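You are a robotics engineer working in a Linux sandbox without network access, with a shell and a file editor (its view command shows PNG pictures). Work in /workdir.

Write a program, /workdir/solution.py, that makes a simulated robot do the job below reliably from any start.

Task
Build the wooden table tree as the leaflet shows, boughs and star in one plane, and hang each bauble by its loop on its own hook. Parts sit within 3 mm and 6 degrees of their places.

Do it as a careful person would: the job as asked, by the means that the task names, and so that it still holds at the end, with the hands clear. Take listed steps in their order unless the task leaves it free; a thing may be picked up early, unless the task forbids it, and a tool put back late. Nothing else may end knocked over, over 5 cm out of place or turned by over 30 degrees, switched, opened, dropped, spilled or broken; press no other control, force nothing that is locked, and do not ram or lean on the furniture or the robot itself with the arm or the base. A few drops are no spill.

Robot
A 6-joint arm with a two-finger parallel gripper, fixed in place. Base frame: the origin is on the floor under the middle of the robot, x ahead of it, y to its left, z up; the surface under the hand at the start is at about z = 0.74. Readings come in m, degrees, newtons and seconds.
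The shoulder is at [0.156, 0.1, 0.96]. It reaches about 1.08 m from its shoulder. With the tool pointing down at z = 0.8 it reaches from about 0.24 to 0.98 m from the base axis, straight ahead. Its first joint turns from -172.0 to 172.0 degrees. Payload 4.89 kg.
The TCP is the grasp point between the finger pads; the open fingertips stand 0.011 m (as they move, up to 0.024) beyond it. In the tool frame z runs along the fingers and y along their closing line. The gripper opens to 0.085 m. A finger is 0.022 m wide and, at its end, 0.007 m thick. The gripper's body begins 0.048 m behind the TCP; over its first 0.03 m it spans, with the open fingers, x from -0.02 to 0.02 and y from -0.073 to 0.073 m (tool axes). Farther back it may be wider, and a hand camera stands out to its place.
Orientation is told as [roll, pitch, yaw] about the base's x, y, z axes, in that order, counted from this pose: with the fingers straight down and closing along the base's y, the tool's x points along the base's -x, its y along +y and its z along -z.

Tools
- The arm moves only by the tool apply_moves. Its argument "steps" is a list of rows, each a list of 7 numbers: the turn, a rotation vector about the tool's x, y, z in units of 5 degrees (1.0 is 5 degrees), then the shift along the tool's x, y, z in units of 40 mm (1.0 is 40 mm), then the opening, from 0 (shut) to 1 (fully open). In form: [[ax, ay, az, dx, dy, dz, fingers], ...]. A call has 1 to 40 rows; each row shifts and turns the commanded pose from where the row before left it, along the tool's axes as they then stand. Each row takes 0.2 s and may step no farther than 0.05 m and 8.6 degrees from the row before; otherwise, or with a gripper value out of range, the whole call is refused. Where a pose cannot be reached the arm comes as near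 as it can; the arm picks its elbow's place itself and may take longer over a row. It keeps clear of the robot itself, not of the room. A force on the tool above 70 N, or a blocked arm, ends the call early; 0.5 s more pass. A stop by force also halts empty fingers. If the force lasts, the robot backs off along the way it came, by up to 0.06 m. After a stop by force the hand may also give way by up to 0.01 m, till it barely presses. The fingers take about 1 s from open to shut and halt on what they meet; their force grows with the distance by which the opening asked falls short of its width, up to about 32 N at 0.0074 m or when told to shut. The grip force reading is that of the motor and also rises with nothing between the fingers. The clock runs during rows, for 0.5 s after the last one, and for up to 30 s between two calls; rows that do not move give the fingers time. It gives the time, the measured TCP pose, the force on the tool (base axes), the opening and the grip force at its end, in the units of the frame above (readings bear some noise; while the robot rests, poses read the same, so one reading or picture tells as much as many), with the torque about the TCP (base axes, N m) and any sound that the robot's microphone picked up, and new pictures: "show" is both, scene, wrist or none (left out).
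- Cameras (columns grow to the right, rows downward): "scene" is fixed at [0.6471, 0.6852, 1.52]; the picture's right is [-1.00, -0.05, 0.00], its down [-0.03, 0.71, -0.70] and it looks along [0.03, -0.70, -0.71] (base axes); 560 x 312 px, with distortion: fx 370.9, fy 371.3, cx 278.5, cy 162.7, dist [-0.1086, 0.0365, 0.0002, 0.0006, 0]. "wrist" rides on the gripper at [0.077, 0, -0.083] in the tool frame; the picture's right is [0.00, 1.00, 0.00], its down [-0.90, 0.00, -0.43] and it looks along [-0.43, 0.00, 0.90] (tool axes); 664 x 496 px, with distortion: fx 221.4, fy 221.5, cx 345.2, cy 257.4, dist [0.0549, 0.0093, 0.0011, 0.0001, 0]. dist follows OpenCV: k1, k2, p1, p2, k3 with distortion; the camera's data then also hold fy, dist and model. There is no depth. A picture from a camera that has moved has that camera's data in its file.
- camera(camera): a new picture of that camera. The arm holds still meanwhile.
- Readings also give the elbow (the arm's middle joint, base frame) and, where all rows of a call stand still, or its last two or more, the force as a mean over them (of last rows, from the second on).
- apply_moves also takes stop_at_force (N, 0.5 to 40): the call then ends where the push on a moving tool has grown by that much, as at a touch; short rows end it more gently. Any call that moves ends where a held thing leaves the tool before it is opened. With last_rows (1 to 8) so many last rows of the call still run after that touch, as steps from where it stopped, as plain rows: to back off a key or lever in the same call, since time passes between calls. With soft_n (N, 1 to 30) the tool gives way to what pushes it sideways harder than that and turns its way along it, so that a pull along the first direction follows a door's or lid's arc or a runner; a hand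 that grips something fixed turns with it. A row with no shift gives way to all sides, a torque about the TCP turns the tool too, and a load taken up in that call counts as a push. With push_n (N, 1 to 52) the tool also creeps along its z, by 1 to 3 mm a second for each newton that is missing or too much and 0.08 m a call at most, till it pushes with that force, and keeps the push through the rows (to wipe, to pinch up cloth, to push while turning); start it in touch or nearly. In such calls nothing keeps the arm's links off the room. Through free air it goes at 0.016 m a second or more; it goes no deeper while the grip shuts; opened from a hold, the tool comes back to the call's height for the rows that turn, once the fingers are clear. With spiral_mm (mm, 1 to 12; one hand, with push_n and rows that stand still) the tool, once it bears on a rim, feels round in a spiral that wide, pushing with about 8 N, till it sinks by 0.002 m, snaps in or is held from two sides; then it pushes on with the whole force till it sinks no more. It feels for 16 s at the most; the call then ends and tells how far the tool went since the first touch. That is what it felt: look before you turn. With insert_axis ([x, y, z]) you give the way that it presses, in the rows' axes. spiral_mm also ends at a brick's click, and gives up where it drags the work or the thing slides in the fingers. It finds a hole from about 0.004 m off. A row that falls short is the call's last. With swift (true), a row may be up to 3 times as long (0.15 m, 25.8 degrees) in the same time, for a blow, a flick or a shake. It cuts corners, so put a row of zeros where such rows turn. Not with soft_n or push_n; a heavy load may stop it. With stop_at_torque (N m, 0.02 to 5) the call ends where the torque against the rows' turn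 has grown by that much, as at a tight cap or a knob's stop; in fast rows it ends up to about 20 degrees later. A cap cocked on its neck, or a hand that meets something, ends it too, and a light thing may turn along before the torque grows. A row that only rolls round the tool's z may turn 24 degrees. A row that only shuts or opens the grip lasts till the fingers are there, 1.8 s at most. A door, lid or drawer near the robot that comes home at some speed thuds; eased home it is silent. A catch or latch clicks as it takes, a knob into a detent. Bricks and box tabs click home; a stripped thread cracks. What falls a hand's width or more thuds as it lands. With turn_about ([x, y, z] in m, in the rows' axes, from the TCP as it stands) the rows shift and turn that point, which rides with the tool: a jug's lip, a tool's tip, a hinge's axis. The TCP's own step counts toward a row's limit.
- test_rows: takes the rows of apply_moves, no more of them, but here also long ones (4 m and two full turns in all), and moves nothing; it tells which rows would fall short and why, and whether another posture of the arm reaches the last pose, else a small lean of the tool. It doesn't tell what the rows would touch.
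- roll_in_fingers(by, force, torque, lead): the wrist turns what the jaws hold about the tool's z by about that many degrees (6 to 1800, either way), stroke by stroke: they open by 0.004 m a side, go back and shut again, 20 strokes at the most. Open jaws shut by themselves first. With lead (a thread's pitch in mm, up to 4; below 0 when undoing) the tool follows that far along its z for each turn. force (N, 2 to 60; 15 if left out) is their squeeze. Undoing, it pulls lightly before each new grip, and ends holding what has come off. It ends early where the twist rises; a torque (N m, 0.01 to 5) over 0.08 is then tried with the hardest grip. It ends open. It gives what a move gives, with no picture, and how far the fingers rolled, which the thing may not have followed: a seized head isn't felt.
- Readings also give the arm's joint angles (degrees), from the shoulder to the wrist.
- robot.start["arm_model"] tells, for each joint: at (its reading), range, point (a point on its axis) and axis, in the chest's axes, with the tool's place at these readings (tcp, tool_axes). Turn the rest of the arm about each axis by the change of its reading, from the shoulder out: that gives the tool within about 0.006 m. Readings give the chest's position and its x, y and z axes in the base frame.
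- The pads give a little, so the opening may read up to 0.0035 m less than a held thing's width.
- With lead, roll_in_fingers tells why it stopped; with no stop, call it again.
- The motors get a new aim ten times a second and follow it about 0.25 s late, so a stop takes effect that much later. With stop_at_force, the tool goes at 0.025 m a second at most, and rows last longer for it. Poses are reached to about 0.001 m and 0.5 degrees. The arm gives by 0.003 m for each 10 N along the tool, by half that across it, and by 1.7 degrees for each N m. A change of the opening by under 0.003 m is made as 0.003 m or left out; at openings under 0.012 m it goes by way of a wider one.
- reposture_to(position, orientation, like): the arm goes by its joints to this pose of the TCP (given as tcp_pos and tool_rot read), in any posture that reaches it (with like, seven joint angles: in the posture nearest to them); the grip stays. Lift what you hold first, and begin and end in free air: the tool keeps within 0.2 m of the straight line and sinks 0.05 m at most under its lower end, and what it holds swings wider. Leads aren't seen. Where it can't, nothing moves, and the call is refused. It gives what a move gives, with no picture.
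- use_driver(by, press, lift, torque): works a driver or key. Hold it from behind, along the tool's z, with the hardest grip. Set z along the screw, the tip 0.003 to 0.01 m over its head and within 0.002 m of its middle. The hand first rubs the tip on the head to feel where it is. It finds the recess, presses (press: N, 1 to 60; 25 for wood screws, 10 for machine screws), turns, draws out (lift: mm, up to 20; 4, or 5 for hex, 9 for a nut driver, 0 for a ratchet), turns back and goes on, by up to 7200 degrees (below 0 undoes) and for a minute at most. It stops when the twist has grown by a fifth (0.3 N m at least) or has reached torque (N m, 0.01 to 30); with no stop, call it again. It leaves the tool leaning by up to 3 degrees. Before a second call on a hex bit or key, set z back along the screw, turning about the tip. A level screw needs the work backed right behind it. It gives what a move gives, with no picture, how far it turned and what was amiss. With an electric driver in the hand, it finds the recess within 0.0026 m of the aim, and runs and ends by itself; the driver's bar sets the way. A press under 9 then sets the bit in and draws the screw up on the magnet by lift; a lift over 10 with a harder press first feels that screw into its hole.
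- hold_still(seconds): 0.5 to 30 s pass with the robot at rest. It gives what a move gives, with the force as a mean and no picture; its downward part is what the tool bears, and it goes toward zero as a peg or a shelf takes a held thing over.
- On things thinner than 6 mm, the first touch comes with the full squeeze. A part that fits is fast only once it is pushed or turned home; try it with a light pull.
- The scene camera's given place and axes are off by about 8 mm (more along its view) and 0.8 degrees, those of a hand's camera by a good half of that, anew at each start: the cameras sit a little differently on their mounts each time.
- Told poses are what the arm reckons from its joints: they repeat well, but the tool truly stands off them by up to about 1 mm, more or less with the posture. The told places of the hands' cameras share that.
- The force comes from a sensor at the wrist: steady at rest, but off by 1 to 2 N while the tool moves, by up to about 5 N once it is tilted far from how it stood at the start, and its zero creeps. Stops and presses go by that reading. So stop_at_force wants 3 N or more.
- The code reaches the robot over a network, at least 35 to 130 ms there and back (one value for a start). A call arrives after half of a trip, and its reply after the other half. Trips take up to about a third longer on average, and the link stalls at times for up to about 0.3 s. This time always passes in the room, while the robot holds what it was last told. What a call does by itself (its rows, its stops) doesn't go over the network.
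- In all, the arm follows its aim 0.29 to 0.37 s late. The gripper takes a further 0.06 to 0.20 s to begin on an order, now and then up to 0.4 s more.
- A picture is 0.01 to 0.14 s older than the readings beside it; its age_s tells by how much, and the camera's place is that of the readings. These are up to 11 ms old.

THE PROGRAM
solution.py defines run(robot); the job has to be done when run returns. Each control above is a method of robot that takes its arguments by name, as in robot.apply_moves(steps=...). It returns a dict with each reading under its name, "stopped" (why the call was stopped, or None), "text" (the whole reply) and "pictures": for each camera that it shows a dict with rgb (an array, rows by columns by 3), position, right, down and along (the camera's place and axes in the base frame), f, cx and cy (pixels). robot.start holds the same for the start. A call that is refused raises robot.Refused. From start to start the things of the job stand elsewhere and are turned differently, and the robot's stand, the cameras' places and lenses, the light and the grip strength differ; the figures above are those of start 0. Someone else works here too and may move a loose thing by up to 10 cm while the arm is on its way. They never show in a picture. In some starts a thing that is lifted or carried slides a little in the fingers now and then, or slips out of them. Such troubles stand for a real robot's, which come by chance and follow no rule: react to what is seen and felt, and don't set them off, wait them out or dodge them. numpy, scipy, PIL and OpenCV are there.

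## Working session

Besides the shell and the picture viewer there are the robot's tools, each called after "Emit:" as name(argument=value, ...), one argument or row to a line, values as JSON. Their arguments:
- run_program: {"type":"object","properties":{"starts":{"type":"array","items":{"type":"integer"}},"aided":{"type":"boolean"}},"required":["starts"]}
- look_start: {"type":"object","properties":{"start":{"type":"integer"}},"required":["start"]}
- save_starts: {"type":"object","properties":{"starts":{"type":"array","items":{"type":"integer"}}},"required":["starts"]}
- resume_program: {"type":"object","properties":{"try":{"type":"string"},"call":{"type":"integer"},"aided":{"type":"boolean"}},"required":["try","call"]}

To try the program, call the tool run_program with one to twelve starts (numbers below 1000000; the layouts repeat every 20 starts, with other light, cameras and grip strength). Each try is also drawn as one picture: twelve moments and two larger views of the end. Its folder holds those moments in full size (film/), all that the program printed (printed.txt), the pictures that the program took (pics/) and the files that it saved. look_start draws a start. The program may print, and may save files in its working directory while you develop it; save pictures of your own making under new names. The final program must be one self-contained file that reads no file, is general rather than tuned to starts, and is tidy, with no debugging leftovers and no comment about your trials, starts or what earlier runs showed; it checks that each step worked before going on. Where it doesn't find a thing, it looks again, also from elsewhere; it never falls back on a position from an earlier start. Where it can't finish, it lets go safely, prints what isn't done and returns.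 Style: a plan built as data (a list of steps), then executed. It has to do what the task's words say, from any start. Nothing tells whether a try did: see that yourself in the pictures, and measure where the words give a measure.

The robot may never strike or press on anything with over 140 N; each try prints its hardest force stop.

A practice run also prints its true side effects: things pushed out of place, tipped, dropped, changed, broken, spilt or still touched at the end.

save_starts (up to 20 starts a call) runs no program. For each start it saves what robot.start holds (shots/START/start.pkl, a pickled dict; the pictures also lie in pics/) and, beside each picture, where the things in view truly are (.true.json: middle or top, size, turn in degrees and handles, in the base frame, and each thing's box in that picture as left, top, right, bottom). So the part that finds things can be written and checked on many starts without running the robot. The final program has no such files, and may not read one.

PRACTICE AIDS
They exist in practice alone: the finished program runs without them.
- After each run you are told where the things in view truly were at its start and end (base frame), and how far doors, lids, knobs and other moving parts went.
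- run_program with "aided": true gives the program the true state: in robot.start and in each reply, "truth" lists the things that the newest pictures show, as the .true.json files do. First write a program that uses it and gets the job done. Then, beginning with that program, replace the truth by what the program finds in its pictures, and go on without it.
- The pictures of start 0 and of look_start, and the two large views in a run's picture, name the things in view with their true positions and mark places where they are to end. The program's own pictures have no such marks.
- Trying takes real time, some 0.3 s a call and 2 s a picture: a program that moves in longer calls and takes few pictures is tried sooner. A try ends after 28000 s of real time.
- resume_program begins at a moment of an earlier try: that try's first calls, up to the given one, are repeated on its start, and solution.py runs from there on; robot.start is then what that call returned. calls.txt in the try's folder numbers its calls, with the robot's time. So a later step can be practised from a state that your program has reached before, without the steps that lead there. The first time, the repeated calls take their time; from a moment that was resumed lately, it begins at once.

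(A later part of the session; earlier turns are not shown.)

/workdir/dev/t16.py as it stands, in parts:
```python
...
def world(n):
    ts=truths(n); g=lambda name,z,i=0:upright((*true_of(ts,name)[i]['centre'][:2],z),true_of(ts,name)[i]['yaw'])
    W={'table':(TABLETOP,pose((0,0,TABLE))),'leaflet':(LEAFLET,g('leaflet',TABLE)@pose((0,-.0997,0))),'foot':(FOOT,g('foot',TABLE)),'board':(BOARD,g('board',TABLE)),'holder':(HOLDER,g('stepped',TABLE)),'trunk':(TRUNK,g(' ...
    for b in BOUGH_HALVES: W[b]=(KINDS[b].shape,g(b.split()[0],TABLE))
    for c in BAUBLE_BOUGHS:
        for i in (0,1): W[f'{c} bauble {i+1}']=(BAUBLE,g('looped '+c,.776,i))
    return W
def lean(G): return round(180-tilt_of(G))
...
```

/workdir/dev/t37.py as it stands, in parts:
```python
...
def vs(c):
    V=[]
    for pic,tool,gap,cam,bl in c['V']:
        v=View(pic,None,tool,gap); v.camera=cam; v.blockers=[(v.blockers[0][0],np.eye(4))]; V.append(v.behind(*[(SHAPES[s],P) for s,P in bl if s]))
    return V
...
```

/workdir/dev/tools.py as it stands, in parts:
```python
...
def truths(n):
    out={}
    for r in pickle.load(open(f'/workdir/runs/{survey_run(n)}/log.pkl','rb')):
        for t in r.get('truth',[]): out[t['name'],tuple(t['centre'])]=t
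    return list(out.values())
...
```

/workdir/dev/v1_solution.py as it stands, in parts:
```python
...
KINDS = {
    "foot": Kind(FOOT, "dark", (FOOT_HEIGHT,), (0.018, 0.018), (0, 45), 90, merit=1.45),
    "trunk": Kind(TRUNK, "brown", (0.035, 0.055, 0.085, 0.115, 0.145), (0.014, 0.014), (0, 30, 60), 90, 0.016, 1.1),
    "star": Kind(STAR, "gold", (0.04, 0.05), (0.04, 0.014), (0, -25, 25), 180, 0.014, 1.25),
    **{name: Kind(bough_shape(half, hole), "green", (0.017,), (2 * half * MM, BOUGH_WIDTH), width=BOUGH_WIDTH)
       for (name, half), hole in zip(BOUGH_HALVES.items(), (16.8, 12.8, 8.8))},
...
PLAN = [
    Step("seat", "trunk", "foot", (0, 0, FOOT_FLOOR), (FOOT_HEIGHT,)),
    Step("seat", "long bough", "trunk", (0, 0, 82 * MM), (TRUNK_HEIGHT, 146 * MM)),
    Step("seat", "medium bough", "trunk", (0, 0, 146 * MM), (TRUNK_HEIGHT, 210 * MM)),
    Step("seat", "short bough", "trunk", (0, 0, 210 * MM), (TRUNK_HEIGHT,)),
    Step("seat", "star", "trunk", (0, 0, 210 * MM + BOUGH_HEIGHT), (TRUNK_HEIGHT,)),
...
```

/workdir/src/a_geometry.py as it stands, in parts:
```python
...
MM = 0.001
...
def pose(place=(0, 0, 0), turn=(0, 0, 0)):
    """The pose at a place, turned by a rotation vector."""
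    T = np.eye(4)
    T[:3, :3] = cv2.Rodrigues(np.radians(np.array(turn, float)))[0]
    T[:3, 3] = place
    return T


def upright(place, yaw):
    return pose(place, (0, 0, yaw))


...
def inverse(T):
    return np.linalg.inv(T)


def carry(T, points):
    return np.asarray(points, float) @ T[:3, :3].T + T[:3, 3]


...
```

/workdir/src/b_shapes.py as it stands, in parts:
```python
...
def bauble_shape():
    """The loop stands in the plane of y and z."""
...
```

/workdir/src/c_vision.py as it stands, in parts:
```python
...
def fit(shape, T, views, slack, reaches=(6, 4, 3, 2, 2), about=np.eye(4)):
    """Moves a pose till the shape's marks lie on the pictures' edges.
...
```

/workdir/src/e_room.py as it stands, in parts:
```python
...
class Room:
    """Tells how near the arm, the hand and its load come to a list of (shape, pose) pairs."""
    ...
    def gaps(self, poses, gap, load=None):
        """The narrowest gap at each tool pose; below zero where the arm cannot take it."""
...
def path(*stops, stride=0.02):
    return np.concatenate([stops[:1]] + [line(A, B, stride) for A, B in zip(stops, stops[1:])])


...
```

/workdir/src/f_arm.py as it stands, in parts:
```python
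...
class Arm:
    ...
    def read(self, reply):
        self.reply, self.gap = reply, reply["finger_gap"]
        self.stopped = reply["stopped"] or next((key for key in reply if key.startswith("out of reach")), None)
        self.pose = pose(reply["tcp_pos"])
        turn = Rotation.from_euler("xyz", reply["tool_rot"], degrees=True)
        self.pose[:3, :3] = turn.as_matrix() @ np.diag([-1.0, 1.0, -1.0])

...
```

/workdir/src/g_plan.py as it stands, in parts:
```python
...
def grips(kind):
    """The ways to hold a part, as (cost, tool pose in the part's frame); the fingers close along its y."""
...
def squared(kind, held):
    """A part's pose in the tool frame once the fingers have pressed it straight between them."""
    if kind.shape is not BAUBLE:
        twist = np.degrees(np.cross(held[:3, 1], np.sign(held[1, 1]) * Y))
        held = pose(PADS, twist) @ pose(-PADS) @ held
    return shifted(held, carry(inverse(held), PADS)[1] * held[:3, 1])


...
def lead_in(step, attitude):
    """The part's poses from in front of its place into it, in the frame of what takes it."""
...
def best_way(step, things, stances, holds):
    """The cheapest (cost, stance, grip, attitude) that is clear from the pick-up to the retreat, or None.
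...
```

View /workdir/v/a.png

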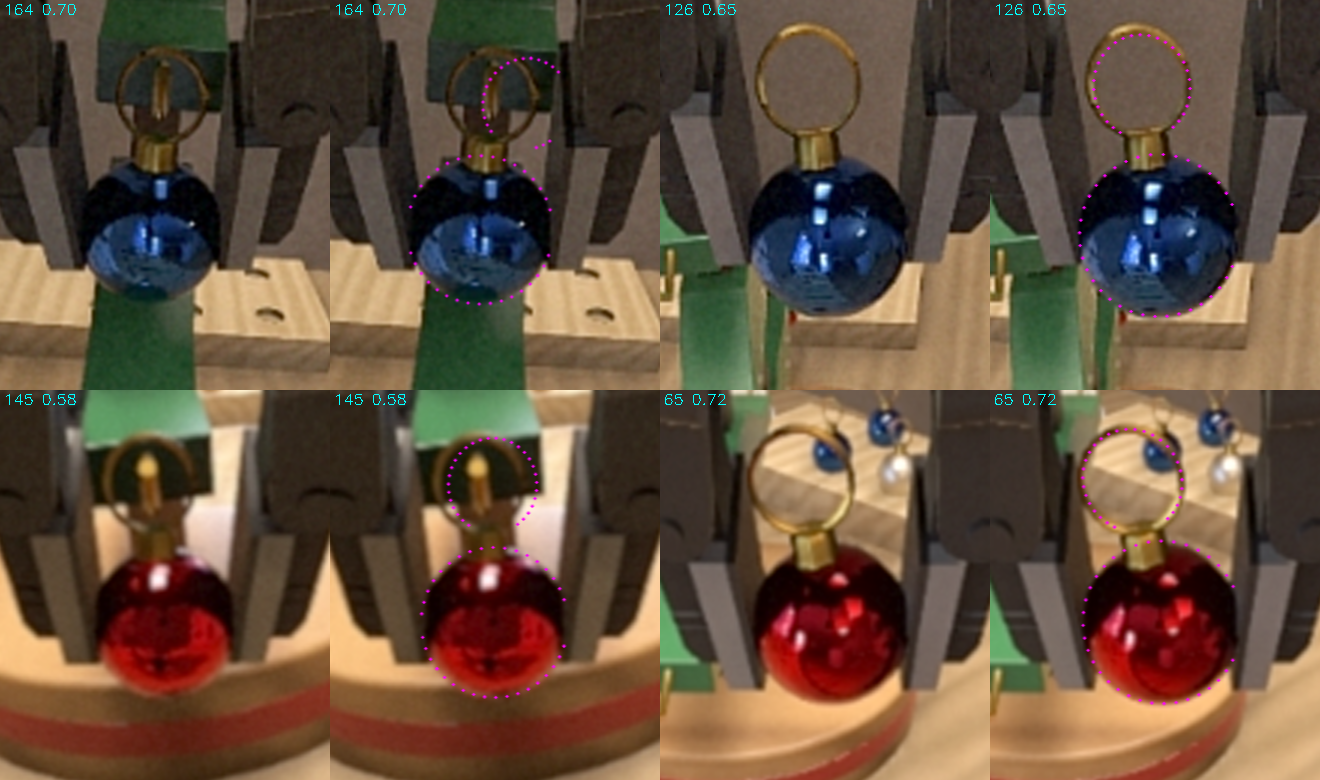

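```bash
cd /workdir; cat > /tmp/s.py <<'EOF'
import sys; sys.argv=['',1,'0.6','3']; __name__='x'
exec(open('/workdir/dev/t37.py').read())
CC=[c for c in C if len(c['V'])==2 and c['sup']>.6][::2]; VV=[vs(c) for c in CC]; print(len(CC))
for R,H,B in [(7.5,24.8,14),(7.8,24.8,14),(7.8,25.2,14),(8,25.2,14),(8,25.6,14),(7.5,25.2,14),(7.8,25.6,14),(7.8,25.2,13.8),(7.5,24.8,13.8),(7.5,24.8,13.6)]:
    LOOP_RADIUS,LOOP_HEIGHT,BALL_RADIUS=R*MM,H*MM,B*MM; S=bauble_shape(); E=[]
    for c,V in zip(CC,VV):
        f=fit(S,c['old'],V,(2,1,2,6,1,8),(4,3,2,2)); t=carry(inverse(c['tool']),c['truth']['centre'])
        E.append((f.support,*((t-carry(f.pose,.0094*Z))*1000)))
    print(R,H,B,np.mean(E,0).round(3),np.std(E,0))
EOF
python3 /tmp/s.py; python3 - <<'EOF'
exec(open('/workdir/dev/tools.py').read())
print([t for t in truths(0) if 'red' in t['name'] or 'capless' in t['name'] or 'pot' in t['name']][:4])
EOF
```

```text
41
7.5 24.8 14 [ 0.82  0.49  0.2  -0.27] [0.05 0.7  0.55 0.74]
7.8 24.8 14 [ 0.77  0.69  0.18 -0.58] [0.06 0.73 0.58 0.76]
7.8 25.2 14 [ 0.75  0.78  0.17 -0.77] [0.07 0.72 0.56 0.73]
8 25.2 14 [ 0.67  0.68  0.16 -0.63] [0.06 0.71 0.59 0.79]
8 25.6 14 [ 0.67  0.66  0.18 -0.6 ] [0.05 0.71 0.57 0.73]
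7.5 25.2 14 [ 0.81  0.65  0.2  -0.61] [0.07 0.71 0.55 0.72]
7.8 25.6 14 [ 0.69  0.77  0.17 -0.78] [0.05 0.7  0.56 0.76]
7.8 25.2 13.8 [0.67 0.04 0.18 0.24] [0.05 0.71 0.56 0.81]
7.5 24.8 13.8 [ 0.82 -0.09  0.2   0.46] [0.06 0.74 0.55 0.75]
7.5 24.8 13.6 [ 0.78 -0.6   0.21  1.04] [0.07 0.71 0.55 0.74]
[{'name': 'looped red bauble', 'centre': [0.413, -0.109, 0.785], 'size': [0.028, 0.028, 0.047], 'yaw': -133.0, 'tilt': 0, 'foot_top_z': [0.762, 0.809]}, {'name': 'looped red bauble', 'centre': [0.372, -0.153, 0.785], 'size': [0.028, 0.028, 0.047], 'yaw': -133.0, 'tilt': 0, 'foot_top_z': [0.762, 0.809]}]
```

```bash
cd /workdir
cat dev/t16.py; python3 - <<'EOF'
exec(open('/workdir/dev/tools.py').read())
for n in (0,3,7,12):
    ts=truths(n); f=[t for t in ts if 'foot' in t['name']][0]; print(n,'foot',f['centre'])
    for t in ts:
        if 'looped' not in t['name']: print('  ',t['name'],t['centre'],t['size'],t['yaw'])
EOF
```

```text
exec(open('dev/tools.py').read())
import time
def world(n):
    ts=truths(n); g=lambda name,z,i=0:upright((*true_of(ts,name)[i]['centre'][:2],z),true_of(ts,name)[i]['yaw'])
    W={'table':(TABLETOP,pose((0,0,TABLE))),'leaflet':(LEAFLET,g('leaflet',TABLE)@pose((0,-.0997,0))),'foot':(FOOT,g('foot',TABLE)),'board':(BOARD,g('board',TABLE)),'holder':(HOLDER,g('stepped',TABLE)),'trunk':(TRUNK,g('stepped',.745)),'star':(STAR,g('star',.766))}
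    for b in BOUGH_HALVES: W[b]=(KINDS[b].shape,g(b.split()[0],TABLE))
    for c in BAUBLE_BOUGHS:
        for i in (0,1): W[f'{c} bauble {i+1}']=(BAUBLE,g('looped '+c,.776,i))
    return W
def lean(G): return round(180-tilt_of(G))
if __name__=='__main__':
  for n in range(int(sys.argv[1]),20,2):
    for plane in (0,90):
        W=world(n); out=f'{n:2d} {plane:2d} {wrap(yaw_of(W["foot"][1])+plane-yaw_of(W["leaflet"][1]),180):4.0f} '; t0=time.time()
        for s in PLAN:
            k=KINDS[s.part]; w=best_way(s,W,[W[s.part][1]@upright((0,0,0),y) for y in range(0,360,k.period)],grips(k))
            out+=(' --      ' if w is None else f'{w[0]:4.1f}({lean(w[2])}){len(w[1])}')
            W[s.part]=(k.shape,W[s.onto][1]@upright(s.place,plane if s.part=='trunk' else 0))
        print(out,round(time.time()-t0,1))
0 foot [0.592, 0.003, 0.758]
   round tree foot [0.592, 0.003, 0.758] [0.17, 0.17, 0.036] 9.0
   stepped tree trunk [0.887, -0.088, 0.878] [0.02, 0.02, 0.266] -131.0
   tree star [0.521, -0.253, 0.802] [0.057, 0.014, 0.073] -133.0
   long fir bough [0.908, 0.205, 0.757] [0.273, 0.024, 0.034] 148.0
   medium fir bough [0.799, 0.151, 0.757] [0.209, 0.024, 0.034] -26.0
   short fir bough [0.716, 0.101, 0.757] [0.145, 0.024, 0.034] -49.0
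   dimpled bauble board [0.454, -0.19, 0.753] [0.116, 0.25, 0.026] -133.0
   tree leaflet [0.724, -0.321, 0.873] [0.42, 0.193, 0.265] -131.0
   trunk holder block [0.887, -0.088, 0.755] [0.08, 0.08, 0.03] -131.0
3 foot [0.73, -0.077, 0.758]
   round tree foot [0.73, -0.077, 0.758] [0.17, 0.17, 0.036] 106.0
   stepped tree trunk [0.938, 0.016, 0.878] [0.02, 0.02, 0.266] -138.0
   tree star [0.569, -0.226, 0.802] [0.057, 0.014, 0.073] -121.0
   long fir bough [0.993, 0.19, 0.757] [0.273, 0.024, 0.034] 107.0
   medium fir bough [0.807, 0.197, 0.757] [0.209, 0.024, 0.034] -50.0
   short fir bough [0.627, 0.098, 0.757] [0.145, 0.024, 0.034] 60.0
   dimpled bauble board [0.49, -0.18, 0.753] [0.116, 0.25, 0.026] -121.0
   tree leaflet [0.869, -0.275, 0.873] [0.42, 0.193, 0.265] -135.0
   trunk holder block [0.938, 0.016, 0.755] [0.08, 0.08, 0.03] -138.0
   pen pot [1.19, 0.009, 0.789] [0.08, 0.08, 0.098] -135.0
7 foot [0.554, -0.084, 0.758]
   round tree foot [0.554, -0.084, 0.758] [0.17, 0.17, 0.036] -19.0
   stepped tree trunk [0.833, -0.005, 0.878] [0.02, 0.02, 0.266] -152.0
   tree star [0.475, -0.347, 0.802] [0.057, 0.014, 0.073] -131.0
   long fir bough [0.832, 0.209, 0.757] [0.273, 0.024, 0.034] 111.0
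   medium fir bough [0.713, 0.158, 0.757] [0.209, 0.024, 0.034] -32.0
   short fir bough [0.654, 0.04, 0.757] [0.145, 0.024, 0.034] -36.0
   tree leaflet [0.73, -0.344, 0.873] [0.42, 0.193, 0.265] -137.0
   dimpled bauble board [0.405, -0.287, 0.753] [0.116, 0.25, 0.026] -131.0
   trunk holder block [0.833, -0.005, 0.755] [0.08, 0.08, 0.03] -152.0
12 foot [0.652, -0.094, 0.758]
   round tree foot [0.652, -0.094, 0.758] [0.17, 0.17, 0.036] -167.0
   stepped tree trunk [0.952, -0.072, 0.878] [0.02, 0.02, 0.266] -163.0
   tree star [0.582, -0.317, 0.802] [0.057, 0.014, 0.073] -119.0
   long fir bough [0.898, 0.166, 0.757] [0.273, 0.024, 0.034] -30.0
   medium fir bough [0.863, 0.092, 0.757] [0.209, 0.024, 0.034] -45.0
   short fir bough [0.722, 0.077, 0.757] [0.145, 0.024, 0.034] -37.0
   dimpled bauble board [0.501, -0.272, 0.753] [0.116, 0.25, 0.026] -119.0
   tree leaflet [0.799, -0.363, 0.873] [0.42, 0.193, 0.265] -132.0
   trunk holder block [0.952, -0.072, 0.755] [0.08, 0.08, 0.03] -163.0
```

View /workdir/start0/pics/000_scene.png

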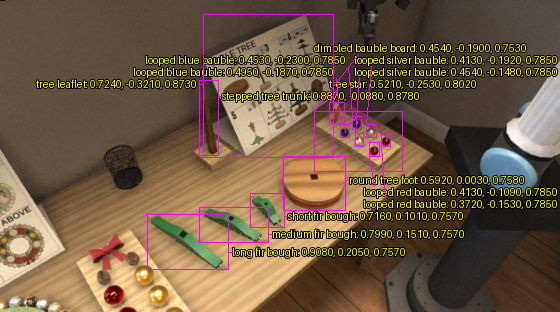

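```bash
cd /workdir; for p in trunk "long bough" "medium bough" "short bough" star; do grep -h "way $p cost" runs/019_start*/trace.txt | grep -v "cost 0.00 n1" | awk '{print $2,$3,$4,$5,$6,$7,$8,$9,$10,$11,$12,$13}' | sed 's/n[0-9]//' | sort | uniq -c | sort -rn | head -5; done
cat > /tmp/s.py <<'EOF'
__name__='x'
exec(open('/workdir/dev/t16.py').read())
for n in range(0,20,3):
    W=world(n); out=f'{n:2d} '
    for s in PLAN[:5]:
        k=KINDS[s.part]; w=best_way(s,W,[W[s.part][1]@upright((0,0,0),y) for y in range(0,360,k.period)],grips(k))
        if w:
            g=inverse(squared(k,inverse(w[2]))); room=Room([t for m,t in W.items() if m!=s.part]); 
            out+=f' | {lean(w[2])} '+' '.join('%4.1f'%(1000*room.gaps(path(*[W[s.onto][1]@T@g@pose(PADS,a*Y)@pose(-PADS) for T in lead_in(s,w[3])]),k.width).min()) for a in (-8,0,8))
        W[s.part]=(k.shape,W[s.onto][1]@upright(s.place,0))
    print(out)
EOF
python3 /tmp/s.py
```

```text
      9 trunk cost 0.00  lean 48 grip [ 0. 0. 115.] att
     11 long bough cost 0.24  lean 30 grip [-28.28 0. 29.28] att
      1 long bough cost 2.24  lean 31 grip [-28.28 -3.69 33.95] att
     11 medium bough cost 0.12  lean 30 grip [-20.28 0. 29.28] att
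      9 short bough cost 0.08  lean 30 grip [-12.28 0. 29.28] att
      1 short bough cost 2.08  lean 31 grip [-12.28 -3.69 33.95] att
      1 short bough cost 0.12  lean 30 grip [-20.28 0. 29.28] att
      8 star cost 0.00  lean 25 grip [ 0. 0. 56.] att
 0  | 48 30.0 30.0 30.0 | 30  4.1  4.1 -0.0 | 30  6.1  2.6 -0.0 | 35  7.8  8.1  8.1 | 25  6.3  6.7  7.5
 3  | 48  9.0 30.0 30.0 | 31  4.1  4.1 -7.2 | 30  6.1  2.6 -0.0 | 30  6.1  6.1  6.2 | 25  6.3  6.7  7.5
 6  | 48 30.0 30.0 30.0 | 30  4.1  4.1 -0.0 | 30  6.1  2.6 -0.0 | 30  6.2  6.1  6.1 | 25  6.3  6.7  7.5
 9  | 48 30.0 30.0 30.0 | 30  4.1  4.1 -0.0 | 30  6.1  2.6 -0.0 | 30  6.1  6.1  6.1 | 25  6.3  6.7  7.5
12  | 48 30.0 30.0 30.0 | 30  4.1  4.1 -0.0 | 30  6.1  2.6 -0.0 | 30  6.1  6.1  6.1 | 25  6.3  6.7  7.5
15  | 48 30.0 30.0 30.0 | 30  4.1  4.1 -0.0 | 30  6.1  2.6 -0.0 | 31  7.0  8.1  8.1 | 25  6.3  6.7  7.5
18  | 48 30.0 30.0 30.0 | 30  4.1  4.1 -0.0 | 30  6.1  2.6 -0.0 | 30  6.1  6.1  6.2 | 25  6.3  6.7  7.5
```

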